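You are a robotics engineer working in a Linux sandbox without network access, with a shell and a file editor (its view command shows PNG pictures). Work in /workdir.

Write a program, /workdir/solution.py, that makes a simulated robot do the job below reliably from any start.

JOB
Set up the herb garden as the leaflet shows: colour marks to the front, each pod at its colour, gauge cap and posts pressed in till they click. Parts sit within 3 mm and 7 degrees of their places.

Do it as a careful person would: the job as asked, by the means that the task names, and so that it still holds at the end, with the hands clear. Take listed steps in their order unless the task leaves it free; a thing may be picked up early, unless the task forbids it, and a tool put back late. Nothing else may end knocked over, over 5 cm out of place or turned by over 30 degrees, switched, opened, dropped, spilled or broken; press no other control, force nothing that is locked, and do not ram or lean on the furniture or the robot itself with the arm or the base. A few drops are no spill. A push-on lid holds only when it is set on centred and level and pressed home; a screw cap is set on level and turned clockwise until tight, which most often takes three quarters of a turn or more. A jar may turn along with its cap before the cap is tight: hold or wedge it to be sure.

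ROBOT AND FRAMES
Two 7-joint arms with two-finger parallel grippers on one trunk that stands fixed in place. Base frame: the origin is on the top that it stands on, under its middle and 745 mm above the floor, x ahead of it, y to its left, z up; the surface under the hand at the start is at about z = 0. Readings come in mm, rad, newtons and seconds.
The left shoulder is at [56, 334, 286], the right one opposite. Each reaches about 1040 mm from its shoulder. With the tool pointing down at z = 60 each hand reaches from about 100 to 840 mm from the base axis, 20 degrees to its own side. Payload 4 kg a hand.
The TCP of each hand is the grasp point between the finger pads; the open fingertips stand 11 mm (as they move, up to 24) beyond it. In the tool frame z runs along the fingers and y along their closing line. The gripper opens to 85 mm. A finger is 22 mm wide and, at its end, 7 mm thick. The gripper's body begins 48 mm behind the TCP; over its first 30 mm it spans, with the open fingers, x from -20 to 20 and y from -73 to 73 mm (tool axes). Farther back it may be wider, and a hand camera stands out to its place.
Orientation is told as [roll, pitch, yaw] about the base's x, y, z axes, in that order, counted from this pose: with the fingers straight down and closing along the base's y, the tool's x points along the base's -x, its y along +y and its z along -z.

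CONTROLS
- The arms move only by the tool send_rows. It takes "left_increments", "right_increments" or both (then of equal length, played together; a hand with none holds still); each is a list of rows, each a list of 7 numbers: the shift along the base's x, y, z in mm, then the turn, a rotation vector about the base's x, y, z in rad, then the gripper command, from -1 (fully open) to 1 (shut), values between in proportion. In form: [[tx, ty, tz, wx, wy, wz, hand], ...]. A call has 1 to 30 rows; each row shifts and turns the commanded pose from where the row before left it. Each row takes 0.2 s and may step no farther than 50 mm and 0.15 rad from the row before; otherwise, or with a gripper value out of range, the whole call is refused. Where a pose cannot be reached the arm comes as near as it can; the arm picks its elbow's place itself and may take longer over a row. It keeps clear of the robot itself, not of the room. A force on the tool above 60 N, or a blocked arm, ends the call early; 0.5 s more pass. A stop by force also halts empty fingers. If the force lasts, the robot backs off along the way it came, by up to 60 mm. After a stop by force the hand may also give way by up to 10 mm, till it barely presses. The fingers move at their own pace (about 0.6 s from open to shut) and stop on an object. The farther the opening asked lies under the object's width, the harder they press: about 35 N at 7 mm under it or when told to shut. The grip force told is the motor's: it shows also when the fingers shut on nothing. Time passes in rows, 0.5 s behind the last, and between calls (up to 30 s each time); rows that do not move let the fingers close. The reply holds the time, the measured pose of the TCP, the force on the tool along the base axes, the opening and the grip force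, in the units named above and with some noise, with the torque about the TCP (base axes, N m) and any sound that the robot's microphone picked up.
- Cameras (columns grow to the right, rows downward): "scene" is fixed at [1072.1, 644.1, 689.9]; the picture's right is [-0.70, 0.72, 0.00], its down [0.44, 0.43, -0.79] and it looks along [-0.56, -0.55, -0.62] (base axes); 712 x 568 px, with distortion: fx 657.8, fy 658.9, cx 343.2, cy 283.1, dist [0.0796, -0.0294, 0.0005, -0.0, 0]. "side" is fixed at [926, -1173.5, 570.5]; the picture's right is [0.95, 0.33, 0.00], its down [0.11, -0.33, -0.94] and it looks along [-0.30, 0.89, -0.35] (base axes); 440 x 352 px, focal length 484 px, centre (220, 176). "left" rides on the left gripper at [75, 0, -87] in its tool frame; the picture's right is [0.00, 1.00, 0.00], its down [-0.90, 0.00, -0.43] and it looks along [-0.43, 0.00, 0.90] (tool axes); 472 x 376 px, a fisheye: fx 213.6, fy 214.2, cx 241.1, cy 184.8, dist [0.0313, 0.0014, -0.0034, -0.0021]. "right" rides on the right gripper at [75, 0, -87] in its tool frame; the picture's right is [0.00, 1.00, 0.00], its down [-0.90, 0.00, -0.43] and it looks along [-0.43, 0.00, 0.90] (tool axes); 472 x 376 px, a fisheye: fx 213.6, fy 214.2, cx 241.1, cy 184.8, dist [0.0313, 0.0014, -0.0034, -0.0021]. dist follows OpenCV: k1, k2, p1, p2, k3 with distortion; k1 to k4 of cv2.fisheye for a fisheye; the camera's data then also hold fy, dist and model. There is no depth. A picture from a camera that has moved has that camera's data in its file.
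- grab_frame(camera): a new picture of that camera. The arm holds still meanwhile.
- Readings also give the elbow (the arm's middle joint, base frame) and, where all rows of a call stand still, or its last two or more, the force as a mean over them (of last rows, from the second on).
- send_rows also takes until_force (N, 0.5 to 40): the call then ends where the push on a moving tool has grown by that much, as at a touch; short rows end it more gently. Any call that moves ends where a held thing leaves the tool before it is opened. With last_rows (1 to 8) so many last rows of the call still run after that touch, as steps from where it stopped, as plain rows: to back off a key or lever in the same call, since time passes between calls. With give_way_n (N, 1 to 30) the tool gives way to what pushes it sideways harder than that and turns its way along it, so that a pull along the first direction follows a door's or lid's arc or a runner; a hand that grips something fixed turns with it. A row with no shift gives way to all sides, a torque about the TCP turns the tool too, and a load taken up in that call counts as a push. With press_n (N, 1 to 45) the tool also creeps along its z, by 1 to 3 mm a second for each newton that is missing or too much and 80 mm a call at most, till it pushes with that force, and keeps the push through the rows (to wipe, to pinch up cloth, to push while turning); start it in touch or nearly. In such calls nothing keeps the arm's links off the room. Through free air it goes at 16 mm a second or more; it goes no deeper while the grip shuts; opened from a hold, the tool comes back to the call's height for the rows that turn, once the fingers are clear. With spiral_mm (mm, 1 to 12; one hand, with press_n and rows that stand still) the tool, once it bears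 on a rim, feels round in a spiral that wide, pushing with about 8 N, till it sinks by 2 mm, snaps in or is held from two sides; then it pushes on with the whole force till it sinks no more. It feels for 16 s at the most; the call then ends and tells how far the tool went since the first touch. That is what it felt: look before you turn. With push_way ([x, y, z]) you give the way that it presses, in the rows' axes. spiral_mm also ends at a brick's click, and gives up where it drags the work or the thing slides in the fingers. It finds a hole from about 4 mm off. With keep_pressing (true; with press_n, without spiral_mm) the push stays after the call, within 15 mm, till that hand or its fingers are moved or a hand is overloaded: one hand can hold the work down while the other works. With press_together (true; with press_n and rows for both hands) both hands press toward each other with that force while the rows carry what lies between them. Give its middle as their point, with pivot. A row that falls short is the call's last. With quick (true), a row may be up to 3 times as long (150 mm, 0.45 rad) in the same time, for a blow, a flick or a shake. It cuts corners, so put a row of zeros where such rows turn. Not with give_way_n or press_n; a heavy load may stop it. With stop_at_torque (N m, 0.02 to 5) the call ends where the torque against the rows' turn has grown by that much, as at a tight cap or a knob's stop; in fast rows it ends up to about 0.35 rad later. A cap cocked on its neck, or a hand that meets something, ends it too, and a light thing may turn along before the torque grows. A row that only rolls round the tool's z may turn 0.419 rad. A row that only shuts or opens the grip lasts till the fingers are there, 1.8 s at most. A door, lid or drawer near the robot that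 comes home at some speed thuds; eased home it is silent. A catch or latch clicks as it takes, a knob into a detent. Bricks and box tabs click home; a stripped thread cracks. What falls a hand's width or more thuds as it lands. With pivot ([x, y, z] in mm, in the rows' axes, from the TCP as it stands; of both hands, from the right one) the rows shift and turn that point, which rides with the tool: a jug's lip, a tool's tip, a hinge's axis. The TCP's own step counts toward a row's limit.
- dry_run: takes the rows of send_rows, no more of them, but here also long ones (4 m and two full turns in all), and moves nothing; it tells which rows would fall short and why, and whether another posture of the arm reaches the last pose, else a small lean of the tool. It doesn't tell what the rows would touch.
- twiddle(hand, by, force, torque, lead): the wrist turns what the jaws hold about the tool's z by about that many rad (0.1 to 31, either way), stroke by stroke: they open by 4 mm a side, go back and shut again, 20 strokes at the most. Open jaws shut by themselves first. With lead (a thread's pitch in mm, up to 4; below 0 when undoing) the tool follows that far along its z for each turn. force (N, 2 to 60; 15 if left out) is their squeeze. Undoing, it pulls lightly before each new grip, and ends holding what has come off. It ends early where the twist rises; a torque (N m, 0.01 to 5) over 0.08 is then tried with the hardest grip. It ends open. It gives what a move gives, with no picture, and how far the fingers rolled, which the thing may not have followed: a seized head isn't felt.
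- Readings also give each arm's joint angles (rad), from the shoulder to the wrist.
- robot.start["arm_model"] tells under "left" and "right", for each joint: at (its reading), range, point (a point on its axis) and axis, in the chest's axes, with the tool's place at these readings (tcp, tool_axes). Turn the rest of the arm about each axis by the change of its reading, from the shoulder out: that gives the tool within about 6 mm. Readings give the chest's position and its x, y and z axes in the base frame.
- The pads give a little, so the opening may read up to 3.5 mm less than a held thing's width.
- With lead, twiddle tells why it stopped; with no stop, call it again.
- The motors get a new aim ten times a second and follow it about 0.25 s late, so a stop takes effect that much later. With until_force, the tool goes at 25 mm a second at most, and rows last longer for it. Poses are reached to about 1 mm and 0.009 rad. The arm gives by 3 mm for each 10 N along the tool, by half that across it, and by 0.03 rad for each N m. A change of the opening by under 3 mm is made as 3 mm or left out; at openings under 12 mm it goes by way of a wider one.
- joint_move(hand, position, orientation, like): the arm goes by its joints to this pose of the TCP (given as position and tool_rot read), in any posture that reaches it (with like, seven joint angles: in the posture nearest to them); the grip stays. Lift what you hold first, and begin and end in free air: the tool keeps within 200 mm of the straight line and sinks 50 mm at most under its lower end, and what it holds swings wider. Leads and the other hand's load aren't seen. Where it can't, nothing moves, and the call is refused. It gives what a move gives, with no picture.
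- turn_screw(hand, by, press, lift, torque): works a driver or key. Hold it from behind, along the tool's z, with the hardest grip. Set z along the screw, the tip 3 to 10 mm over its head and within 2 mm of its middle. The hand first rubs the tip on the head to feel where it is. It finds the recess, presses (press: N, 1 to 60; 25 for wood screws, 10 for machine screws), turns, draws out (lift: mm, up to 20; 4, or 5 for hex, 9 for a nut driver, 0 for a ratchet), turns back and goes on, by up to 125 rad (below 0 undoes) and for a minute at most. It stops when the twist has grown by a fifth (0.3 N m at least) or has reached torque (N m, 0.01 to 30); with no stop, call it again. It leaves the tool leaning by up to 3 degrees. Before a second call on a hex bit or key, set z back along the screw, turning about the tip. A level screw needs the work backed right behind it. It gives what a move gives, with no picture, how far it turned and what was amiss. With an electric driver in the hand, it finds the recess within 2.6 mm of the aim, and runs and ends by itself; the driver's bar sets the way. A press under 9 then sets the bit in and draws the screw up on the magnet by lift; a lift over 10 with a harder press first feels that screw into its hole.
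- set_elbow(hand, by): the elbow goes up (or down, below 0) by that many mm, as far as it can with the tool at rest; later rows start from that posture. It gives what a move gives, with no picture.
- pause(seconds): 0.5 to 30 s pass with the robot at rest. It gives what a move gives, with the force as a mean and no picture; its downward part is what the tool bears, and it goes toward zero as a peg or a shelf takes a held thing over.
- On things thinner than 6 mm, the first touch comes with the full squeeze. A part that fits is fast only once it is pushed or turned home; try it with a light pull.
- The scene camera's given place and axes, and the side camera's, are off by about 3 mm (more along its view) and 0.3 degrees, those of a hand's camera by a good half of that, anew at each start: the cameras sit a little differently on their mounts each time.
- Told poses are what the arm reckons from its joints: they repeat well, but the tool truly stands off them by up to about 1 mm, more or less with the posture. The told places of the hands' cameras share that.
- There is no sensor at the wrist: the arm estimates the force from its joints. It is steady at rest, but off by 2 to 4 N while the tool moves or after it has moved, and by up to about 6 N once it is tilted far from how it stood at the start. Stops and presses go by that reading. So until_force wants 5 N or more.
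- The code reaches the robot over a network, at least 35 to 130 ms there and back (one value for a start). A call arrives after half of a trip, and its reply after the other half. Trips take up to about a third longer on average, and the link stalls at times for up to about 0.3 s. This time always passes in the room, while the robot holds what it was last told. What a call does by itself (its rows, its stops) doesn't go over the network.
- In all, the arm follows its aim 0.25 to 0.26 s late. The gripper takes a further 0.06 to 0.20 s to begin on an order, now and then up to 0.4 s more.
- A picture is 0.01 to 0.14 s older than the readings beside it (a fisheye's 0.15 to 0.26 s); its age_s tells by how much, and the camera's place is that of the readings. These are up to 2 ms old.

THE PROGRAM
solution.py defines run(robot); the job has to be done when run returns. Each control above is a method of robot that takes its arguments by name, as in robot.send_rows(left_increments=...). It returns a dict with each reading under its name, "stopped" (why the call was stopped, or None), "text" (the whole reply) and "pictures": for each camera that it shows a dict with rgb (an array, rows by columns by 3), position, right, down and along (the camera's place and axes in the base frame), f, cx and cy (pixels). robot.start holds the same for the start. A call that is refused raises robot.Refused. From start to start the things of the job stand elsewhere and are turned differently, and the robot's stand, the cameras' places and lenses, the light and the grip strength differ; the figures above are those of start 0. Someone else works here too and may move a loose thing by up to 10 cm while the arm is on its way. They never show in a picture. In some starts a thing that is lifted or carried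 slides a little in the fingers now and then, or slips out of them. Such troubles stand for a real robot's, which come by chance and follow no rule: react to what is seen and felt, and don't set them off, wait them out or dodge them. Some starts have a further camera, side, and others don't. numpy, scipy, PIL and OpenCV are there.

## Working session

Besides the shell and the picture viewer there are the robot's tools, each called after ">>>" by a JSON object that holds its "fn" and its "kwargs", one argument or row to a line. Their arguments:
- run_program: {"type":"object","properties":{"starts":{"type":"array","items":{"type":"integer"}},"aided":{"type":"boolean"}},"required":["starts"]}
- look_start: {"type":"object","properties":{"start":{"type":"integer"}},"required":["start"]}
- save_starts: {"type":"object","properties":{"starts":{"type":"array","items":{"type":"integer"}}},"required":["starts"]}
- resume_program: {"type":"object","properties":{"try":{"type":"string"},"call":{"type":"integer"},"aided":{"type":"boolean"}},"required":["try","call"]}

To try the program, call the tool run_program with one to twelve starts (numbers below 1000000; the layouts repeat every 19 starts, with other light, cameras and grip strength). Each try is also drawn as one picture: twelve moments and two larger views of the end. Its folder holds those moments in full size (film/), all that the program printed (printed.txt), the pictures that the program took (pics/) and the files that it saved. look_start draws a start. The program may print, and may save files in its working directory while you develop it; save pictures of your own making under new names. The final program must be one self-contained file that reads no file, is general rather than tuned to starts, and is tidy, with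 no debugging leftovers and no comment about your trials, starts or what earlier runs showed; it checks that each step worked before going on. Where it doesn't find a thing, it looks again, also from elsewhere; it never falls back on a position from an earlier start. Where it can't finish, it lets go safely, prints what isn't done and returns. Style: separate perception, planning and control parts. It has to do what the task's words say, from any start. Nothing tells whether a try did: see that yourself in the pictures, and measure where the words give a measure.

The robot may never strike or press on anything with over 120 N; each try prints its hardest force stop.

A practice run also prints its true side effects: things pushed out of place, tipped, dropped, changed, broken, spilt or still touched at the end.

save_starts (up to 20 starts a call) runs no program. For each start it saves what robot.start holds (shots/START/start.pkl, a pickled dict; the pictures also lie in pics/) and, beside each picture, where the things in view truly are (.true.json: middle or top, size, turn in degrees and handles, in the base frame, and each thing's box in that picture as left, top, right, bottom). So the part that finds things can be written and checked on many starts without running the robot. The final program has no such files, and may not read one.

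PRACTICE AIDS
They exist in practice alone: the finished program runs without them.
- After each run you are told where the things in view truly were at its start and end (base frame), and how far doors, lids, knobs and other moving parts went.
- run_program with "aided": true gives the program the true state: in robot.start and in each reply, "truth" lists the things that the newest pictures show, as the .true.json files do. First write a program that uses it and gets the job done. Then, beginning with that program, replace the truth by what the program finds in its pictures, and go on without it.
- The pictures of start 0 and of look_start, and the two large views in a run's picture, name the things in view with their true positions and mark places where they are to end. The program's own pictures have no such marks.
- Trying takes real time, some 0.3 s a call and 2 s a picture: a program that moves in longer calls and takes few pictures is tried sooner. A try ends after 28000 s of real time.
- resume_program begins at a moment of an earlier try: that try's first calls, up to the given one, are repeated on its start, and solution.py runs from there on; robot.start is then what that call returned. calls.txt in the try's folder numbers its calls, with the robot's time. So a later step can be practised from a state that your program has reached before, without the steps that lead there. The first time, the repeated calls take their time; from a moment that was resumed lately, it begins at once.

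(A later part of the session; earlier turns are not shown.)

```bash
cd /workdir && wc -l src/*.py dev/*.py && cat src/10_head.py src/20_models.py
```

```text
   127 src/10_head.py
   142 src/20_models.py
   254 src/30_view.py
   151 src/40_search.py
   209 src/50_scene.py
   270 src/60_plan.py
   174 src/70_control.py
   380 src/80_job.py
    38 dev/base.py
    64 dev/cam.py
    16 dev/dims.py
     7 dev/ed.py
    38 dev/ex1.py
    51 dev/ex2.py
    23 dev/ex3.py
    30 dev/ex4.py
    33 dev/load.py
    14 dev/mont.py
    31 dev/plan_test.py
    23 dev/scan_test.py
    22 dev/t1.py
    19 dev/t2.py
     9 dev/t3.py
     8 dev/t4.py
    26 dev/t5.py
    37 dev/t6.py
    17 dev/t7.py
    11 dev/t8.py
    16 dev/t9.py
   132 dev/wrap.py
  2372 total
"""Assembles the worktop herb garden in the leaflet's order.

Sections: geometry, models (parts and hand), perception, planning, control, job.
Units are mm, rad and N. A pose is a 4 x 4 matrix in the base frame. A part's
frame has its origin in the middle of its underside and z upward; the front of
the tank and of the deck is their -y side.
"""
import copy
from dataclasses import dataclass, field
from itertools import permutations, product

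import cv2
import numpy as np
from scipy import ndimage
from scipy.spatial.transform import Rotation

# ---------------------------------------------------------------------------
# Geometry
# ---------------------------------------------------------------------------

UP = np.array([0.0, 0.0, 1.0])
FINGERS_DOWN = np.diag([-1.0, 1.0, -1.0])


def unit(v):
    return v / (np.linalg.norm(v, axis=-1, keepdims=True) + 1e-12)


def wrap(angle):
    return (angle + np.pi) % (2 * np.pi) - np.pi


def turn(vector):
    return Rotation.from_rotvec(vector).as_matrix()


def turn_between(first, second):
    """Rotation vector that takes the orientation `first` to `second`."""
    return Rotation.from_matrix(second[:3, :3] @ first[:3, :3].T).as_rotvec()


def make_pose(position, rotation=np.eye(3)):
    pose = np.eye(4)
    pose[:3, :3], pose[:3, 3] = rotation, position
    return pose


def level_pose(x, y, z, yaw=0.0):
    return make_pose([x, y, z], turn(UP * yaw))


def inverse(pose):
    return make_pose(-pose[:3, :3].T @ pose[:3, 3], pose[:3, :3].T)


def squared(pose):
    """The pose without the rounding errors that products of poses pile up."""
    return make_pose(pose[:3, 3], Rotation.from_matrix(pose[:3, :3]).as_matrix())


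def levelled(pose, z):
    return level_pose(pose[0, 3], pose[1, 3], z, yaw_of(pose))


def transform(pose, points):
    return np.asarray(points, float) @ pose[:3, :3].T + pose[:3, 3]


def shifted(pose, offset):
    return make_pose(pose[:3, 3] + offset, pose[:3, :3])


def yaw_of(pose):
    return np.arctan2(pose[1, 0], pose[0, 0])


def lean_of(pose):
    return np.arccos(np.clip(pose[2, 2], -1, 1))


def lattice(*axes):
    """All combinations of the given coordinates, one point a row."""
    return np.stack(np.meshgrid(*axes, indexing="ij"), -1).reshape(-1, len(axes)).astype(float)


def circle(radius, z, x=0.0, y=0.0, count=48):
    angle = np.arange(count) * 2 * np.pi / count
    return np.stack([x + radius * np.cos(angle), y + radius * np.sin(angle), np.full(count, float(z))], 1)


def rectangle(length, width, z, x=0.0, y=0.0):
    return np.array([[x + a * length / 2, y + b * width / 2, z] for a, b in ((1, -1), (1, 1), (-1, 1), (-1, -1))])


def outside_distance(excess):
    """Signed distance from how far a point exceeds a solid's extents (last axis)."""
    return np.linalg.norm(np.maximum(excess, 0), axis=-1) + np.minimum(excess.max(-1), 0)


class Box:
    """A cuboid. `tone` is +1 for things lighter than what is round them, -1 for darker ones."""

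    def __init__(self, length, width, bottom, top, tone=0):
        self.middle = np.array([0, 0, (bottom + top) / 2])
        self.half = np.array([length, width, top - bottom]) / 2
        self.vertices = self.middle + self.half * lattice((-1, 1), (-1, 1), (-1, 1))
        self.tone = tone

    def distance(self, points):
        return outside_distance(np.abs(points - self.middle) - self.half)


class Lathe:
    """A convex solid of revolution, from (height, radius) pairs."""

    def __init__(self, *profile, tone=0):
        self.heights, self.radii = np.array(profile, float).T
        self.vertices = np.vstack([circle(radius, z) for z, radius in profile])
        self.tone = tone

    def distance(self, points):
        z = points[..., 2]
        radial = np.hypot(points[..., 0], points[..., 1]) - np.interp(z, self.heights, self.radii)
        axial = np.maximum(self.heights[0] - z, z - self.heights[-1])
        return outside_distance(np.stack([radial, axial], -1))


# ---------------------------------------------------------------------------
# Models: the parts
# ---------------------------------------------------------------------------

@dataclass
class Shape:
    """Convex solids, and closed lines that show on their top faces, each with its inside's tone."""
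    solids: list
    lines: list = field(default_factory=list)
    width: float = 0.0          # across the jaws
    grip_height: float = 0.0    # the fingertips reach down to here
    squeeze: float = 3.0        # the jaws are asked for this much under the width
    round: bool = True
    softness: float = 0.0       # its outline is blurred over about this much

    def __post_init__(self):
        self.vertices = np.vstack([solid.vertices for solid in self.solids])
        self.height = self.vertices[:, 2].max()
        self.middle = UP * self.height / 2
        self.radius = np.linalg.norm(self.vertices - self.middle, axis=1).max()

    def distance(self, points):
        return np.min([solid.distance(points) for solid in self.solids], axis=0)


def mark_line(x):
    corners = [circle(5, DECK_THICKNESS, x + 13.5 * a, MARK_Y + 3 * b, 16) for a, b in lattice((-1, 1), (-1, 1))]
    corners = np.vstack(corners)
    return corners[cv2.convexHull(corners[:, :2].astype(np.float32), returnPoints=False)[:, 0]]


TANK_HEIGHT = 70.0
TANK_FLOOR = 4.0
LEDGE_HEIGHT = 62.0
POST_XS = (-148.5, 148.5)
DECK_THICKNESS = 8.0
HOLE_XS = (-104.0, -47.0, 47.0, 104.0)
MARK_Y = -37.0
TRAY_FLOOR = 4.0

TANK = Shape([Box(330, 112, 0, TANK_HEIGHT, 1)],
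             [(rectangle(330, 112, TANK_HEIGHT), 1), (rectangle(264, 100, TANK_HEIGHT), -1)]
             + [(circle(6.6, TANK_HEIGHT, x), -1) for x in POST_XS], round=False)
DECK = Shape([Box(263, 99, 0, DECK_THICKNESS, None), Lathe((DECK_THICKNESS, 13), (24, 13), tone=None)],
             [(rectangle(263, 99, DECK_THICKNESS), 0)]
             + [(circle(18.25, DECK_THICKNESS, x), 0) for x in HOLE_XS] + [(mark_line(x), -1) for x in HOLE_XS],
             width=26, grip_height=10, squeeze=8, round=False)
GARDEN = Shape(TANK.solids, [line for line in TANK.lines if line is not TANK.lines[1]]
               + [(loop + UP * LEDGE_HEIGHT, tone) for loop, tone in DECK.lines], round=False)
FLOAT = Shape([Lathe((0, 8), (1, 9), (70, 9), tone=1), Lathe((70, 9), (94, 9))], [(circle(9, 94), 0)],
              width=18, grip_height=83)
CAP = Shape([Lathe((0, 16.3), (41, 16.2)), Lathe((41, 15.8), (44, 15.7), (44.7, 15))], width=32, grip_height=24, squeeze=8)
BASKET = Shape([Lathe((0, 14), (32, 18.4), tone=-1), Lathe((32, 21.6), (41.5, 21.6), (45, 20.2), tone=-1)],
               [(circle(17.7, 45), -1)], width=43, grip_height=34)
POD = Shape([Lathe((0, 10.6), (40, 14.6)), Lathe((40, 14.3), (54, 14.3))], [(circle(14.3, 54), 0)],
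            width=28.6, grip_height=44.5)
DOME = Shape([Lathe((0, 23.6), (28, 22.7), (34, 22), (39, 16.3), (42.5, 9.5), (44, 0.5))],
             width=49, grip_height=12, squeeze=4, softness=1.6)
DOME_SHELL = Shape([Lathe((0, 24.2), (28, 24), (32, 22.8), (36, 20), (39, 16.6), (41.5, 12.2), (43, 7.9), (44, 0.5))])
POST = Shape([Lathe((0, 5.5), (1, 6), (20, 6), tone=-1), Lathe((20, 9), (164, 9)), Lathe((164, 6), (172, 6), (176, 4))],
             width=18, grip_height=134, squeeze=8)
LAMP = Shape([Box(324, 48, 0, 20, 1)], [(rectangle(324, 48, 20), 1)], width=48, grip_height=3, squeeze=8, round=False)
LEAFLET_LEAN = 0.48
LEAFLET = Shape([Box(430, 304, -3, 0, 1)], round=False)


class Body:
    """A thing in the room. It rides with its parent, which is another body or a hand."""

    def __init__(self, name, shape, pose):
        self.name, self.shape = name, shape
        self.parent, self.local = None, pose

    @property
    def pose(self):
        return self.local if self.parent is None else self.parent.pose @ self.local

    @pose.setter
    def pose(self, pose):
        self.local = squared(pose if self.parent is None else inverse(self.parent.pose) @ pose)

    @property
    def middle(self):
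        return transform(self.pose, self.shape.middle)

    def attach(self, parent):
        pose, self.parent = self.pose, parent
        self.pose = pose

    def distance(self, points):
        return self.shape.distance(transform(inverse(self.pose), points))

    def hides(self, points, eye):
        """Which of the points lie behind this body."""
        span = np.linalg.norm(eye - points, axis=1)
        sight, offset = unit(eye - points), self.middle - points
        nearest = (offset * sight).sum(1)
        hidden = np.linalg.norm(offset - sight * nearest[:, None], axis=1) < self.shape.radius + 2
        if hidden.any():
            steps = nearest[hidden, None] + self.shape.radius * np.linspace(-1, 1, 28)
            rays = points[hidden, None] + sight[hidden, None] * np.clip(steps, 4, span[hidden, None])[..., None]
            hidden[hidden] = self.distance(rays).min(1) < 1.0
        return hidden


# ---------------------------------------------------------------------------
# Models: the hand, in its tool frame
# ---------------------------------------------------------------------------

FULL_OPENING = 85.0
PAD_HALF_WIDTH = 11.0
WRIST_LENGTH = 310.0
UPPER_ARM, FOREARM, LINK_RADIUS = 421.0, 314.0, 48.0


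def tip_depth(opening):
    """How far the fingertips stand beyond the TCP."""
    return np.sqrt(57.0 ** 2 - (opening / 2 - 5.5) ** 2) - 32.7


def hand_blocks(opening):
    """The corners of the convex pieces of the hand that its own camera sees."""
    gap, tip = opening / 2, tip_depth(opening)
    pieces = [np.vstack([lattice((-11, 11), (gap, gap + 7.5), (tip,)),
                         lattice((-11, 11), (gap, gap + 14.5), (tip - 5, tip - 40))]),
              np.vstack([lattice((-15, 15), (gap + 2, gap + 22), (tip - 37,)),
                         lattice((-20, 20), (gap, gap + 33), (tip - 46,)), lattice((-20, 20), (6, 74), (-85,))])]
    return pieces + [piece * [1, -1, 1] for piece in pieces] + [lattice((-20, 20), (-30, 30), (-54, -90))]


def hand_balls(opening):
    """The hand and the wrist as balls: rows of x, y, z and radius."""
    gap, tip = opening / 2, tip_depth(opening)
    side = np.vstack([lattice((-11, 0, 11), (gap, gap + 7.5), (tip, tip - 12, tip - 26), (0,)),
                      lattice((-11, 0, 11), (gap + 14,), (tip - 5, tip - 18, tip - 32), (0,)),
                      [[0, gap + 17, tip - 52, 15], [0, gap / 2 + 36, tip / 2 - 66, 15], [0, 53, -80, 15],
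                       [0, gap / 2 + 12, -60, 20], [0, 18, -72, 24], [60, 28, -158, 24]]])
    middle = [[0, 0, -115, 41], [-42, 0, -103, 26], [82, 0, -101, 23], [55, 0, -117, 12], [60, 0, -158, 24]]
    wrist = [[0, 0, z, 46] for z in np.linspace(-160, -WRIST_LENGTH - 20, 5)]
    return np.vstack([side, side * [1, -1, 1, 1], middle, wrist])
```

```bash
cd /workdir && cat src/30_view.py src/40_search.py
```

```text
# ---------------------------------------------------------------------------
# Perception: pictures
# ---------------------------------------------------------------------------

def told_pose(picture):
    left, _, right = np.linalg.svd(np.array([picture["right"], picture["down"], picture["along"]], float).T)
    return make_pose(picture["position"], left @ right)


class View:
    """One picture with its camera. `mount` corrects the camera's told pose."""

    def __init__(self, picture, mount=np.eye(4)):
        self.told = told_pose(picture)
        self.pose = self.told @ mount
        self.focal = np.array([picture["f"], picture.get("fy", picture["f"])], float)
        self.centre = np.array([picture["cx"], picture["cy"]], float)
        self.dist = np.array(picture.get("dist", np.zeros(5)), float)
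        self.fisheye = picture.get("model") == "fisheye"
        self.image = cv2.GaussianBlur(np.asarray(picture["rgb"], np.float32), (0, 0), 0.6)
        self.size = np.array(self.image.shape[1::-1])
        self.free = np.zeros(self.image.shape[:2], np.uint8)
        self.free[3:-3, 3:-3] = 1
        if self.fisheye:
            rows, columns = np.indices(self.free.shape)
            self.free[np.hypot(columns - self.size[0] / 2, rows - self.size[1] / 2) > 0.53 * self.size[0]] = 0
        self.wood = np.zeros(3, np.float32)
        self._maps = {}

    @property
    def eye(self):
        return self.pose[:3, 3]

    def project(self, points):
        local = (points - self.eye) @ self.pose[:3, :3]
        flat, depth, k = local[..., :2], local[..., 2:], self.dist
        if self.fisheye:
            radius = np.linalg.norm(flat, axis=-1, keepdims=True) + 1e-9
            angle = np.minimum(np.arctan2(radius, depth), 1.5)
            square = angle * angle
            bent = angle * (1 + square * (k[0] + square * (k[1] + square * (k[2] + square * k[3]))))
            return flat / radius * bent * self.focal + self.centre
        flat = flat / np.maximum(depth, 1.0)
        square = np.minimum((flat * flat).sum(-1, keepdims=True), 1.5)
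        tangential = 2 * flat * (flat @ k[[3, 2]])[..., None] + square * k[[3, 2]]
        return (flat * (1 + square * (k[0] + square * (k[1] + square * k[4]))) + tangential) * self.focal + self.centre

    def at(self, layer, pixels):
        """The values of a picture-sized layer at the nearest pixels."""
        index = np.clip(np.rint(pixels), 0, self.size - 1).astype(np.intp)
        return layer[index[..., 1], index[..., 0]]

    def shows(self, pixels):
        return self.at(self.free, pixels) > 0

    def hide(self, corners, margin=2):
        """Takes the convex body with these corners out of the picture."""
        spans = corners[:, None, None] + (corners - corners[:, None])[:, :, None] * np.linspace(0, 0.5, 4)[:, None]
        hull = cv2.convexHull(np.rint(self.project(spans.reshape(-1, 3))).clip(-5000, 5000).astype(np.int32))
        cv2.fillConvexPoly(self.free, hull, 0)
        cv2.polylines(self.free, [hull], True, 0, 2 * margin)

    def hide_balls(self, centres, radii):
        ahead = (centres - self.eye) @ self.pose[:3, 2] > 0
        sizes = 1.2 * self.focal[0] * (radii + 4) / np.linalg.norm(centres - self.eye, axis=1)
        for pixel, size in zip(self.project(centres[ahead]), sizes[ahead]):
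            cv2.circle(self.free, np.rint(pixel).astype(int).tolist(), int(size) + 1, 0, -1)

    def without(self, bodies):
        """The same picture with these bodies taken out of it."""
        view = copy.copy(self)
        view.free = self.free.copy()
        for body in bodies:
            for solid in body.shape.solids:
                corners = transform(body.pose, solid.vertices[::max(len(solid.vertices) // 24, 1)])
                if ((corners - self.eye) @ self.pose[:3, 2] > 0).any():
                    view.hide(corners, 1)
        return view

    def cached(self, key, compute):
        if key not in self._maps:
            self._maps[key] = compute()
        return self._maps[key]

    def log_colours(self):
        """Per pixel: log brightness, log red over green, log blue over green."""
        def compute():
            log = np.log(cv2.GaussianBlur(self.image, (0, 0), 0.7) + 3)
            return np.dstack([log.mean(2), log[..., 0] - log[..., 1], log[..., 2] - log[..., 1]])
        return self.cached("log", compute)

    def edge_tensor(self, blur):
        """Per pixel: the xx, xy and yy products of the colour gradient, relative to the brightness."""
        def compute():
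            smooth = cv2.GaussianBlur(self.image, (0, 0), blur)
            scale = (1 + blur) / 16 / (smooth.mean(2, keepdims=True) + DARK_LEVEL)
            gx, gy = (cv2.Sobel(smooth, cv2.CV_32F, *order) * scale for order in ((1, 0), (0, 1)))
            return np.dstack([(gx * gx).mean(2), (gx * gy).mean(2), (gy * gy).mean(2)])
        return self.cached(("tensor", blur), compute)


# ---------------------------------------------------------------------------
# Perception: fitting a shape's edges to pictures
# ---------------------------------------------------------------------------

DARK_LEVEL = 30.0       # added to the brightness, so that grain in the dark makes no edges
CLEAR_EDGE = 0.025      # relative contrast per pixel of an edge that is plain to see
RAY_STEPS = np.geomspace(1.0, 120.0, 16)


def sample_loop(loop, eye, spacing):
    """Points and directions along a closed line, `spacing` rad apart as seen from the eye."""
    ends = np.roll(loop, -1, 0)
    pieces = np.linspace(0, 1, 9)[:-1, None] if len(loop) < 12 else np.zeros((1, 1))
    starts = (loop[:, None] + (ends - loop)[:, None] * pieces).reshape(-1, 3)
    steps = np.roll(starts, -1, 0) - starts
    sight = unit(starts - eye)
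    arc = np.r_[0, np.cumsum(np.linalg.norm(np.roll(sight, -1, 0) - sight, axis=1))]
    count = max(12, int(arc[-1] / spacing))
    place = np.interp((np.arange(count) + 0.5) / count * arc[-1], arc, np.arange(len(arc)))
    index = np.minimum(place.astype(int), len(starts) - 1)
    return starts[index] + steps[index] * (place - index)[:, None], unit(steps[index])


def silhouette(solid, eye):
    """The solid's outline from the eye, anticlockwise like the lines drawn on a top face."""
    sight = unit(solid.vertices - eye)
    ahead = unit(sight.mean(0))
    for _ in range(20):
        ahead = unit(ahead + 0.1 * sight[np.argmin(sight @ ahead)] * ((sight @ ahead).min() < 0.2))
    across = unit(np.cross(ahead, np.eye(3)[np.argmin(np.abs(ahead))]))
    flat = np.stack([sight @ across, sight @ np.cross(across, ahead)], 1) / np.maximum(sight @ ahead, 1e-3)[:, None]
    return solid.vertices[cv2.convexHull(1000 * flat.astype(np.float32), returnPoints=False)[:, 0]]


class Outline:
    """The edges of a shape at a pose that one view should show, as points in the base frame."""

    def __init__(self, shape, pose, view, others=(), spacing=3.0):
        eye = transform(inverse(pose), view.eye)
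        loops = [(silhouette(solid, eye), solid.tone, None) for solid in shape.solids if solid.tone is not None]
        loops += [(loop, tone, loop[0, 2]) for loop, tone in shape.lines]
        points, tangents, tones = [], [], []
        for loop, tone, height in loops:
            along, direction = sample_loop(loop, eye, spacing / view.focal[0])
            points.append(along)
            tangents.append(direction)
            tones.append(np.full(len(along), tone if height is None or eye[2] > height else 0))
        points, tangents, tones = np.vstack(points), np.vstack(tangents), np.concatenate(tones)
        rays = points[:, None] + unit(eye - points)[:, None] * RAY_STEPS[:, None]
        keep = shape.distance(rays).min(1) > -0.4
        points, whole = transform(pose, points), keep.sum()
        keep &= view.shows(view.project(points))
        for other in others:
            keep[keep] = ~other.hides(points[keep], view.eye)
        self.share = keep.sum() / max(whole, 1)
        self.view, self.points, self.tones = view, points[keep], tones[keep]
        self.blur = shape.softness * view.focal[0] / np.linalg.norm(eye - shape.middle)
        self.pixels = view.project(self.points)
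        direction = unit(view.project(self.points + 0.1 * tangents[keep] @ pose[:3, :3].T) - self.pixels)
        self.outward = np.stack([-direction[:, 1], direction[:, 0]], 1)

    def score(self, offsets, blur):
        """For each shift of the shape: how well the picture's edges follow the outline (about 0 to 1)."""
        pixels = self.view.project(self.points + offsets[:, None])
        xx, xy, yy = np.moveaxis(self.view.at(self.view.edge_tensor(blur), pixels), -1, 0)
        nx, ny = self.outward.T
        across = np.sqrt(np.maximum(nx * nx * xx + 2 * nx * ny * xy + ny * ny * yy, 0))
        along = np.sqrt(np.maximum(xx + yy - across * across, 0))
        agreement = (across - along) / (across + along + CLEAR_EDGE)
        return (agreement * self.view.shows(pixels)).sum(1)

    def match(self, reach):
        """For each point: the outward offset (px) of the likeliest edge within reach, and its weight."""
        reach, margin = reach + self.blur / 2, int(4 * self.blur)
        offsets = 0.5 * np.arange(-int(2 * reach) - 3 - margin, int(2 * reach) + 4 + margin)
        sideways = self.outward[:, ::-1] * [1, -1]
        probes = self.pixels[:, None] + self.outward[:, None] * offsets[:, None]
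        profile = 0
        for side in (-1, 0, 1):
            where = (probes + side * sideways[:, None]).astype(np.float32)
            profile = profile + cv2.remap(self.view.image, where, None, cv2.INTER_CUBIC, None, cv2.BORDER_REPLICATE) / 3
        if margin:
            profile = ndimage.gaussian_filter1d(profile, 2 * self.blur, axis=1)[:, margin:-margin]
            offsets, probes = offsets[margin:-margin], probes[:, margin:-margin]
        slope = profile[:, :-2] - profile[:, 2:]
        size = np.sqrt((slope * slope).mean(2))
        contrast = size * np.hypot(1, self.blur) / (profile[:, 1:-1].mean(2) + DARK_LEVEL)
        contrast *= np.where(slope[..., 1:].sum(2) * self.tones[:, None] < 0, 0.25, 1.0)
        before, here, after = size[:, :-2], size[:, 1:-1], size[:, 2:]
        merit = (contrast / (contrast + 2 * CLEAR_EDGE))[:, 1:-1]
        merit *= (here >= before) & (here > after) & self.view.shows(probes[:, 2:-2])
        places = offsets[2:-2] + 0.25 * (before - after) / np.minimum(before - 2 * here + after, -1e-6)
        best = np.argmax(merit * np.exp(-0.5 * (offsets[2:-2] / reach) ** 2), axis=1)[:, None]
        weight = np.take_along_axis(merit, best, 1)[:, 0]
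        return np.where(weight > 0, np.take_along_axis(places, best, 1)[:, 0], 0), weight

    def gradient(self):
        """Outward motion in the picture (px) for each mm that a point moves along the base's axes."""
        moved = self.view.project(self.points[:, None] + 0.01 * np.eye(3)) - self.pixels[:, None]
        return (moved * self.outward[:, None]).sum(2) / 0.01


@dataclass
class Fit:
    pose: np.ndarray
    support: float      # share of the outline that lies on an edge
    count: int          # points of the outline in view
    weakest: float = 0  # the same share among the points that fix it in the level direction where it is least


def fit_shape(shape, pose, views, freedom, others=(), frame=None, reaches=(4, 3, 2, 1.5, 1.5), mount_freedom=None):
    """Moves the shape till its outline lies on the pictures' edges.

    `freedom` is how far it is expected to shift and turn, along the axes and
    about the origin of `frame`. With `mount_freedom` the mount of the views'
    common camera is adjusted as well, in the views themselves.
    """
    frame = make_pose(pose[:3, 3]) if frame is None else frame
    axes, pivot = frame[:3, :3], frame[:3, 3]
    spread = np.r_[freedom, 0.12, np.full(6, 1e-9) if mount_freedom is None else mount_freedom]
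    total, start, told = np.zeros(13), pose, [view.pose for view in views]
    for reach in reaches:
        rows, gaps, weights = [], [], []
        for view in views:
            outline = Outline(shape, pose, view, others)
            if len(outline.points) == 0:
                continue
            gap, weight = outline.match(reach)
            slope, camera = outline.gradient(), view.pose[:3, :3]
            rows.append(np.c_[slope @ axes, np.cross(outline.points - pivot - axes @ total[:3], slope) @ axes,
                              np.where(outline.tones == 0, 1, outline.tones),
                              -slope @ camera, -np.cross(outline.points - view.eye, slope) @ camera] * spread)
            gaps.append(gap)
            weights.append(weight)
        if not rows:
            return Fit(pose, 0.0, 0)
        rows, gaps, weights = np.vstack(rows), np.concatenate(gaps), np.concatenate(weights)
        gaps, count = gaps - rows[:, 6] * total[6] / spread[6], len(gaps)
        step = np.zeros(13)
        for tolerance in np.geomspace(reach / 1.5, reach / 4, 6):
            trust = weights ** 2 / (1 + ((gaps - rows @ step) / tolerance) ** 2) ** 2 * 10 / np.sqrt(count)
            step = np.linalg.solve(rows.T @ (rows * trust[:, None]) + np.eye(13), rows.T @ (trust * gaps) - total / spread)
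        agree = (np.abs(gaps - rows @ step) < 0.7) & (weights > 0.15)
        facing = np.abs(unit(rows[:, :2] / spread[:2]) @ circle(1, 0, count=8)[:4, :2].T) ** 4
        support, weakest = agree.mean(), (agree @ facing / (facing.sum(0) + 1)).min()
        total += step * spread
        pose = frame @ make_pose(total[:3], turn(total[3:6])) @ inverse(frame) @ start
        if mount_freedom is not None:
            for view, before in zip(views, told):
                view.pose = before @ make_pose(total[7:10], turn(total[10:]))
    return Fit(pose, support, count, weakest)


# ---------------------------------------------------------------------------
# Perception: colours, and the search for things
# ---------------------------------------------------------------------------

# log(red / green) and log(blue / green), counted from those of the wooden top
HUES = {"green": (-0.75, -0.35), "red": (0.70, 0.19), "purple": (0.18, 0.80), "yellow": (-0.06, -0.69),
        "orange": (0.40, -0.58), "blue": (-0.35, 0.50), "pale": (-0.23, 0.29), "grey": (-0.23, 0.29)}
POD_COLOURS = ("green", "purple", "yellow", "red")
WORK_AREA = ((-100.0, 900.0), (-860.0, 860.0))


def ramp(value, low, high):
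    return np.clip((value - low) / (high - low), 0, 1)


def wood_colour(view, middle):
    """The colour of the wooden top in this camera, taken round a point on it."""
    spots = lattice(np.arange(-300, 300, 10), np.arange(-300, 300, 10), (0,)) + [*middle[:2], 0]
    pixels = view.project(spots)
    colours = view.at(view.log_colours(), pixels[view.shows(pixels)])
    colours = colours[(colours[:, 1] - colours[:, 2] > 0.45) & (colours[:, 0] > 3.5)]
    return np.median(colours, axis=0) if len(colours) > 20 else np.float32([4.7, 0.29, -0.4])


def likeness(view, colour):
    """Per pixel, from 0 to 1: how much it looks like the named colour."""
    def compute():
        relative = view.log_colours() - view.wood
        light, hue = relative[..., 0], relative[..., 1:]
        if colour == "dark":
            return ramp(light, -0.7, -1.2) * ramp(hue[..., 1], 0.55, 0.4)
        if colour == "wood":
            return ramp(np.linalg.norm(hue, axis=2), 0.25, 0.15) * ramp(light, -1.0, -0.7)
        aim = np.array(HUES[colour])
        share = hue @ aim / (aim @ aim)
        aside = np.linalg.norm(hue - share[..., None] * aim, axis=2)
        if colour == "pale":
            return ramp(share, 0.35, 0.65) * ramp(share, 1.55, 1.3) * ramp(aside, 0.2, 0.1) * ramp(light, -0.6, -0.2)
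        if colour == "blue":
            return ramp(share, 0.7, 0.85) * ramp(aside, 0.2, 0.1) * ramp(light, -1.6, -1.1)
        if colour == "grey":
            return ramp(share, 0.15, 0.4) * ramp(share, 1.6, 1.3) * ramp(aside, 0.2, 0.1) * ramp(light, -1.4, -1.0)
        return ramp(share, 0.3, 0.65) * ramp(aside, 0.3, 0.15) * ramp(light, -1.5, -1.0)
    return view.cached(colour, lambda: compute().astype(np.float32))


def seen_colour(views, colour, points):
    """How far the views that show the points agree that they have the colour; NaN if none shows them."""
    total, seen = np.zeros(points.shape[:-1]), np.zeros(points.shape[:-1])
    least = np.ones(points.shape[:-1])
    for view in views:
        pixels = view.project(points)
        shown, value = view.shows(pixels), view.at(likeness(view, colour), pixels)
        total += value * shown
        seen += shown
        least = np.where(shown, np.minimum(least, value), least)
    return np.where(seen > 0, (total / np.maximum(seen, 1) + least) / 2, np.nan)


def slab(length, width, z, x=0.0, y=0.0):
    return lattice(np.linspace(-length, length, int(length / 8) + 2) / 2 + x,
                   np.linspace(-width, width, int(width / 8) + 2) / 2 + y, (z,))


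def rim(length, width, z):
    points = slab(length, width, z)
    return points[(np.abs(points[:, 0]) > length / 2 - 1) | (np.abs(points[:, 1]) > width / 2 - 1)]


def disc(radius, z):
    return np.vstack([circle(radius, z, count=10), circle(radius / 2, z, count=5)])


def leaflet_pattern():
    rows = [(z, z * np.tan(LEAFLET_LEAN)) for z in (15, 90, 165, 240)]
    pattern = [("pale", 0.25, slab(410, 0, z, 0, y)) for z, y in rows]
    pattern += [("pale", -0.15, lattice((-245, -230, 230, 245), (y,), (z,))) for z, y in rows]
    return pattern + [("pale", -0.4, slab(410, 0, 0, 0, -16)), ("pale", -0.3, slab(410, 0, 290, 0, 151))]


def pod_pattern(colour):
    return [(colour, 1, disc(10, 54)), (colour, -1, circle(24, 54, count=12))]


# A pattern lists level sets of points of a standing thing that should (weight
# above 0) or should not (below 0) have a colour.
TANK_PATTERN = [("pale", 0.6, rim(316, 100, 70)), ("pale", 0.4, slab(316, 100, 30)), ("pale", -0.8, rim(354, 136, 70))]
DECK_PATTERN = ([("pale", 0.6, slab(250, 16, 8, 0, 34)), ("pale", -0.3, rim(285, 121, 8)),
                 ("pale", -0.4, np.vstack([disc(10, 8) + [x, 0, 0] for x in HOLE_XS]))]
                + [(colour, 0.6, np.vstack([slab(24, 6, 8, x, MARK_Y) for x in HOLE_XS])) for colour in POD_COLOURS])
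LAMP_PATTERN = [("pale", 1, slab(310, 32, 20)), ("pale", -0.9, rim(350, 76, 20))]
FLOAT_PATTERN = [("orange", 0.5, disc(5, 90)), ("orange", 0.5, disc(5, 77)), ("orange", -1, circle(17, 90, count=12))]
CAP_PATTERN = [("orange", 1, disc(11, 45)), ("orange", -1, circle(26, 45, count=12))]
BASKET_PATTERN = [("dark", 0.6, disc(16, 43)), ("dark", 0.4, disc(10, 12)), ("dark", -0.7, circle(30, 43, count=12))]
DOME_PATTERN = [("pale", 0.6, disc(16, 32)), ("pale", 0.4, disc(16, 12)), ("pale", -0.7, circle(33, 28, count=12))]
POST_PATTERN = [("grey", 0.14, disc(4, z)) for z in (70, 100, 130, 160)] + [("blue", 0.44, circle(16, 0, count=12))]


def pattern_score(views, pattern, pose):
    scores = [seen_colour(views, colour, transform(pose, points)) for colour, _, points in pattern]
    return sum(weight * np.nansum(score) / max(np.isfinite(score).sum(), 1)
               for (_, weight, _), score in zip(pattern, scores))


def scan(views, pattern, floor, area=WORK_AREA, turning=False, count=6, cell=4.0):
    """The poses, standing at the height `floor`, where the pattern suits the pictures best."""
    xs, ys = np.arange(*area[0], cell), np.arange(*area[1], cell)
    layers = []
    for colour, _, points in pattern:
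        spots = lattice(xs, ys, (floor + points[0, 2],)).reshape(len(xs), len(ys), 3)
        layers.append(np.nan_to_num(seen_colour(views, colour, spots)).astype(np.float32))
    half = int(max(np.hypot(*points[:, :2].T).max() for _, _, points in pattern) / cell) + 1
    best, best_yaw = np.full(layers[0].shape, -np.inf), np.zeros(layers[0].shape)
    for yaw in np.radians(np.arange(0, 360, 4)) if turning else [0.0]:
        score = 0
        for layer, (_, weight, points) in zip(layers, pattern):
            kernel = np.zeros((2 * half + 1,) * 2, np.float32)
            index = np.rint(points @ turn(UP * yaw).T / cell).astype(int) + half
            np.add.at(kernel, (index[:, 0], index[:, 1]), weight / len(points))
            score = score + cv2.filter2D(layer, -1, kernel, borderType=cv2.BORDER_CONSTANT)
        best_yaw[score > best] = yaw
        best = np.maximum(best, score)
    best = best + 1e-3 * ndimage.gaussian_filter(best, 2)
    peaks = np.argwhere((best == ndimage.maximum_filter(best, int(36 / cell) | 1)) & (best > 0.1))
    peaks = peaks[np.argsort(-best[tuple(peaks.T)])[:count]]
    return [(best[i, j], level_pose(xs[i], ys[j], floor, best_yaw[i, j])) for i, j in peaks]


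def slide_to_edges(shape, pose, views, span, step, others=()):
    """Tries level shifts within `span`; gives the edge score on which the views agree best, and its pose."""
    steps = np.arange(-span, span + step / 2, step)
    offsets, scores = lattice(steps, steps, (0,)), []
    for view in views:
        per_mm = view.focal[0] / np.linalg.norm(view.eye - pose[:3, 3])
        outline = Outline(shape, pose, view, others, spacing=max(2.0, shape.radius * per_mm / 14))
        if outline.share > 0.3:
            scores.append(outline.score(offsets, 0.6 if step * per_mm < 2 else 1.3) / len(outline.points))
    if not scores:
        return np.nan, pose
    score = (2 * np.mean(scores, 0) + np.min(scores, 0)) / 3
    best = np.argmax(score - 1e-5 * np.linalg.norm(offsets, axis=1))
    return score[best], shifted(pose, offsets[best])


def edge_scan(shape, pose, views, area, others, count, tile=40.0):
    """Like `scan`, for a thing that shows by its outline more than by its colour."""
    results = [slide_to_edges(shape, shifted(pose, [x, y, 0]), views, tile / 2 + 1, 3, others)
               for x, y in lattice(*(np.arange(low + tile / 2, high, tile) for low, high in area))]
    return sorted((result for result in results if result[0] > 0.1), key=lambda result: -result[0])[:count]
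```

```bash
cd /workdir && cat src/50_scene.py
```

```text
# ---------------------------------------------------------------------------
# Perception: what is where
# ---------------------------------------------------------------------------

@dataclass
class Kind:
    """A sort of part: how it looks, at what heights it may rest, and how many the kit has."""
    shape: Shape
    pattern: list
    floors: tuple = (TRAY_FLOOR,)
    count: int = 1


KINDS = {"deck": Kind(DECK, DECK_PATTERN, (12.0, 2.0)), "lamp": Kind(LAMP, LAMP_PATTERN, (18.0, 4.0)),
         **{colour + " pod": Kind(POD, pod_pattern(colour)) for colour in POD_COLOURS},
         "basket": Kind(BASKET, BASKET_PATTERN, count=4), "dome": Kind(DOME, DOME_PATTERN, count=4),
         "cap": Kind(CAP, CAP_PATTERN), "float": Kind(FLOAT, FLOAT_PATTERN), "post": Kind(POST, POST_PATTERN, count=2)}
MIN_COLOUR, MIN_EDGES, MIN_BELIEF = 0.4, 0.2, 0.14
MOUNT_FREEDOM = (2.0, 2.0, 2.0, 0.004, 0.004, 0.004)
FIXED_MOUNT_FREEDOM = (3.0, 3.0, 5.0, 0.005, 0.005, 0.005)


def around(point, span):
    return tuple((centre - span, centre + span) for centre in point[:2])


def resting_freedom(shape):
    return (3, 3, 0.4, 0.01, 0.01, 1e-6) if shape.round else (5, 5, 6, 0.05, 0.05, 0.04)


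class Scene:
    """The tank, the leaflet, the parts that are installed, and the loose parts as far as they are found."""

    def __init__(self):
        self.tank = self.leaflet = None
        self.loose, self.installed = [], []

    def bodies(self, *but):
        return [body for body in [self.tank, self.leaflet, *self.installed, *self.loose] if body and body not in but]

    def missing(self):
        names = [body.name for body in self.loose + self.installed]
        return [name for name, kind in KINDS.items() if names.count(name) < kind.count]

    def find_leaflet(self, views):
        for score, foot in scan(views, leaflet_pattern(), 0, turning=True, count=1, cell=6.0):
            if score > MIN_COLOUR:
                board = foot @ make_pose([0, 0, 0], turn([np.pi / 2 - LEAFLET_LEAN, 0, 0])) @ level_pose(0, 152, 0)
                self.leaflet = Body("leaflet", LEAFLET, board)
        return self.leaflet is not None

    def find_tank(self, views, area=WORK_AREA):
        """Finds the tank; of its two ways round it keeps the one nearer to that known so far."""
        shape, results = self.tank.shape if self.tank else TANK, []
        for colour, pose in scan(views, TANK_PATTERN, 0, area, turning=True, count=3):
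            if self.tank and pose[:3, 0] @ self.tank.pose[:3, 0] < 0:
                pose = pose @ level_pose(0, 0, 0, np.pi)
            pose = slide_to_edges(TANK, pose, views, 12, 3)[1]
            fit = fit_shape(TANK, pose, views, (6, 6, 0.5, 0.002, 0.002, 0.04), reaches=(8, 5, 3, 2, 1.5))
            results.append((colour * fit.support, fit.pose))
        score, pose = max(results, key=lambda result: result[0], default=(0, None))
        if score > 0.1:
            self.tank = self.tank or Body("tank", shape, pose)
            self.tank.pose = pose
        return score > 0.1

    def calibrate(self, views):
        """Fits the tank and the mount of one hand's camera to pictures taken with the hand turned several ways."""
        fit = fit_shape(self.tank.shape, self.tank.pose, views, (6, 6, 0.3, 0.002, 0.002, 0.02), self.installed,
                        reaches=(6, 4, 3, 2, 1.5, 1.5), mount_freedom=MOUNT_FREEDOM)
        if fit.support < 0.5:
            return None
        self.tank.pose = fit.pose
        return inverse(views[0].told) @ views[0].pose

    def calibrate_fixed(self, view):
        """The mount of a fixed camera that makes it see the tank where the hands see it."""
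        before = view.pose
        fit = fit_shape(self.tank.shape, self.tank.pose, [view], np.full(6, 1e-6), self.installed,
                        reaches=(6, 4, 3, 2, 1.5), mount_freedom=FIXED_MOUNT_FREEDOM)
        if fit.support < 0.4 or fit.count < 60:
            view.pose = before
        return inverse(view.told) @ view.pose

    def find_front(self, views):
        """Turns the tank's frame so that the wall with the green stripe is its front.

        Gives the evidence of the front wall and of the back wall: above 0 for a stripe, below for none, 0 if unseen.
        """
        stripes = []
        for side in (-1, 1):
            wall = transform(self.tank.pose, lattice(np.arange(-80, 81, 4), (56 * side,), np.arange(20, 51, 1.5)))
            normal, seen = self.tank.pose[:3, 1] * side, []
            for view in views:
                sight, pixels = view.eye - wall.mean(0), view.project(wall)
                shown = view.shows(pixels)
                for body in self.bodies(self.tank):
                    shown[shown] = ~body.hides(wall[shown], view.eye)
                if unit(sight) @ normal > 0.2 and shown.mean() > 0.5 and view.focal[0] * (sight @ normal) / (sight @ sight) > 0.2:
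                    red = view.at(view.log_colours(), pixels[shown])[:, 1]
                    seen.append(np.median(red) - np.percentile(red, 6))
            stripes.append(max(seen, default=np.nan))
        evidence = np.nan_to_num(np.array(stripes) - 0.06)
        if evidence[1] > evidence[0]:
            self.tank.pose = self.tank.pose @ level_pose(0, 0, 0, np.pi)
        return evidence.max(), evidence.min()

    def search(self, views, area, names=None):
        """Adds the missing parts that the views show within the area."""
        for name in [name for name in self.missing() if names is None or name in names]:
            kind, others = KINDS[name], self.bodies()
            masked = [view.without([body for body in others if not body.shape.round]) for view in views]
            found = []
            for floor in kind.floors:
                if kind.shape is POST:
                    poses = [pose for _, pose in edge_scan(POST, level_pose(0, 0, floor), views, area, others, 12)]
                else:
                    poses = [pose for colour, pose in scan(masked, kind.pattern, floor, area, not kind.shape.round,
                                                           2 * kind.count + 2) if colour > MIN_COLOUR]
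                found += [self.examine(kind, pose, views, masked, others) for pose in poses]
            for score, pose in sorted(found, key=lambda result: -result[0]):
                body = Body(name, kind.shape, pose)
                if score > 0 and name in self.missing() and not self.collides(body):
                    self.loose.append(body)

    @staticmethod
    def examine(kind, pose, views, masked, others):
        """Fits a kind of part near a pose; gives how far the views bear it out (0 if not) and the pose."""
        if kind.shape.round:
            foot = transform(pose, circle(kind.shape.width / 2 + 12, 0))
            pose = levelled(pose, 0 if np.nansum(seen_colour(views, "wood", foot)) > 0.6 * len(foot) else TRAY_FLOOR)
        pose = slide_to_edges(kind.shape, pose, views, 12, 2, others)[1]
        pose = fit_shape(kind.shape, pose, views, resting_freedom(kind.shape), others,
                         reaches=(3, 2, 1.5) if kind.shape.round else (6, 4, 3, 2, 1.5)).pose
        edges = slide_to_edges(kind.shape, pose, views, 1, 1, others)[0]
        colour = pattern_score(masked, kind.pattern, pose)
        return (colour * edges if colour > MIN_COLOUR and edges > MIN_EDGES and colour * edges > MIN_BELIEF else 0.0), pose

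    def collides(self, body):
        core = transform(body.pose, (body.shape.vertices[::6] + body.shape.middle) / 2)
        return any(min(other.distance(core).min(), other.distance(body.middle)) < 0 for other in self.bodies(body))

    def mark_colours(self, deck, views):
        """The colours of the deck's marks, in the order of its holes."""
        seen = np.array([[np.nanmean(seen_colour(views, colour, transform(deck.pose, slab(24, 6, 8, x, MARK_Y))))
                          for colour in POD_COLOURS] for x in HOLE_XS])
        order = max(permutations(range(4)), key=lambda order: np.nan_to_num(seen[range(4), order]).sum())
        return [POD_COLOURS[index] for index in order]

    def refine(self, part, views):
        """Fits a loose part to close views; tells whether it is still about where it was."""
        kind, others = KINDS[part.name], self.bodies(part)
        score, pose = self.examine(kind, part.pose, views, views, others)
        if score > 0:
            part.pose = pose
        return score > 0

    def confirm(self, views):
        """Fits the loose parts that the views show well, and forgets those that are no longer there."""
        for part in [part for part in self.loose if part.parent is None]:
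            others = self.bodies(part)
            showing = [view for view in views if np.linalg.norm(view.eye - part.middle) < 2.2 * view.focal[0]
                       and Outline(part.shape, part.pose, view, others).share > 0.6]
            if len(showing) >= 2 and not self.refine(part, showing):
                self.loose.remove(part)

    def track_garden(self, views, x=0.0):
        """Fits the tank, with the deck if that is in, to views of the place `x` along it; tells whether it is there."""
        pose = levelled(self.tank.pose, 0)
        others = [body for body in self.bodies(self.tank) if body not in self.installed or body.shape is not DECK]
        fit = fit_shape(self.tank.shape, pose, views, (2, 2, 0.5, 0.002, 0.002, 0.01), others,
                        pose @ level_pose(x, 0, TANK_HEIGHT), reaches=(5, 3, 2, 1.5, 1.5))
        if fit.support < 0.45 or fit.weakest < 0.35:
            return False
        self.tank.pose = fit.pose
        return True

    @staticmethod
    def track_held(part, view, tool):
        """Fits a part in the jaws, where it can only have slid along the pads or turned between them."""
        shape, pads = DOME_SHELL if part.shape is DOME else part.shape, tool @ level_pose(0, 0, 14)
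        spin = 1e-6 if shape.round else 0.02
        fit = fit_shape(shape, part.pose, [view], (0.4, 1.0, 0.5, 0.003, 0.006, spin), (), pads, (3, 2, 1.5))
        slides = lattice(np.arange(-9, 10), (0,), np.arange(-9, 16)) @ tool[:3, :3].T
        trials = []
        for tilt in np.linspace(-1, 1, 21) * min(0.3, 28 / shape.radius):
            pose = pads @ make_pose([0, 0, 0], turn([0, tilt, 0])) @ inverse(pads) @ fit.pose
            outline = Outline(shape, pose, view)
            scores = outline.score(slides, 0.6) / max(len(outline.points), 1) - 0.002 * np.linalg.norm(slides, axis=1)
            trials.append((scores.max() - 0.1 * abs(tilt), shifted(pose, slides[np.argmax(scores)])))
        trials.sort(key=lambda trial: -trial[0])
        slid = max((fit_shape(shape, pose, [view], (1, 0.5, 1, 0.003, 0.015, spin), (), pads, (3, 2, 1.5))
                    for _, pose in trials[:4]), key=lambda fit: fit.support)
        fit = slid if slid.support > fit.support + 0.27 else fit
        if fit.support > 0.3:
            part.pose = fit.pose
        return fit.support > 0.3

    def seated(self, part, views):
        """Whether the views show an installed part at its place."""
        others = [body for body in self.bodies(part) if body.shape is not DECK
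                  and (body.shape is GARDEN or part.distance(body.middle + UP * body.shape.height * 0.45) > 0)]
        top = transform(part.pose, UP * part.shape.height)
        freedom = (0.4, 0.4, 3, 0.02, 0.02, 1e-6 if part.shape.round else 0.003)
        others = [] if part.shape is DECK else others
        pose = fit_shape(part.shape, part.pose, views, freedom, others, make_pose(top), reaches=(5, 3, 2, 1.5)).pose
        edges = slide_to_edges(part.shape, pose, views, 1, 1, others)[0]
        return edges > MIN_EDGES and lean_of(pose) < 0.06 and abs(transform(pose, UP * part.shape.height) - top)[2] < 6
```

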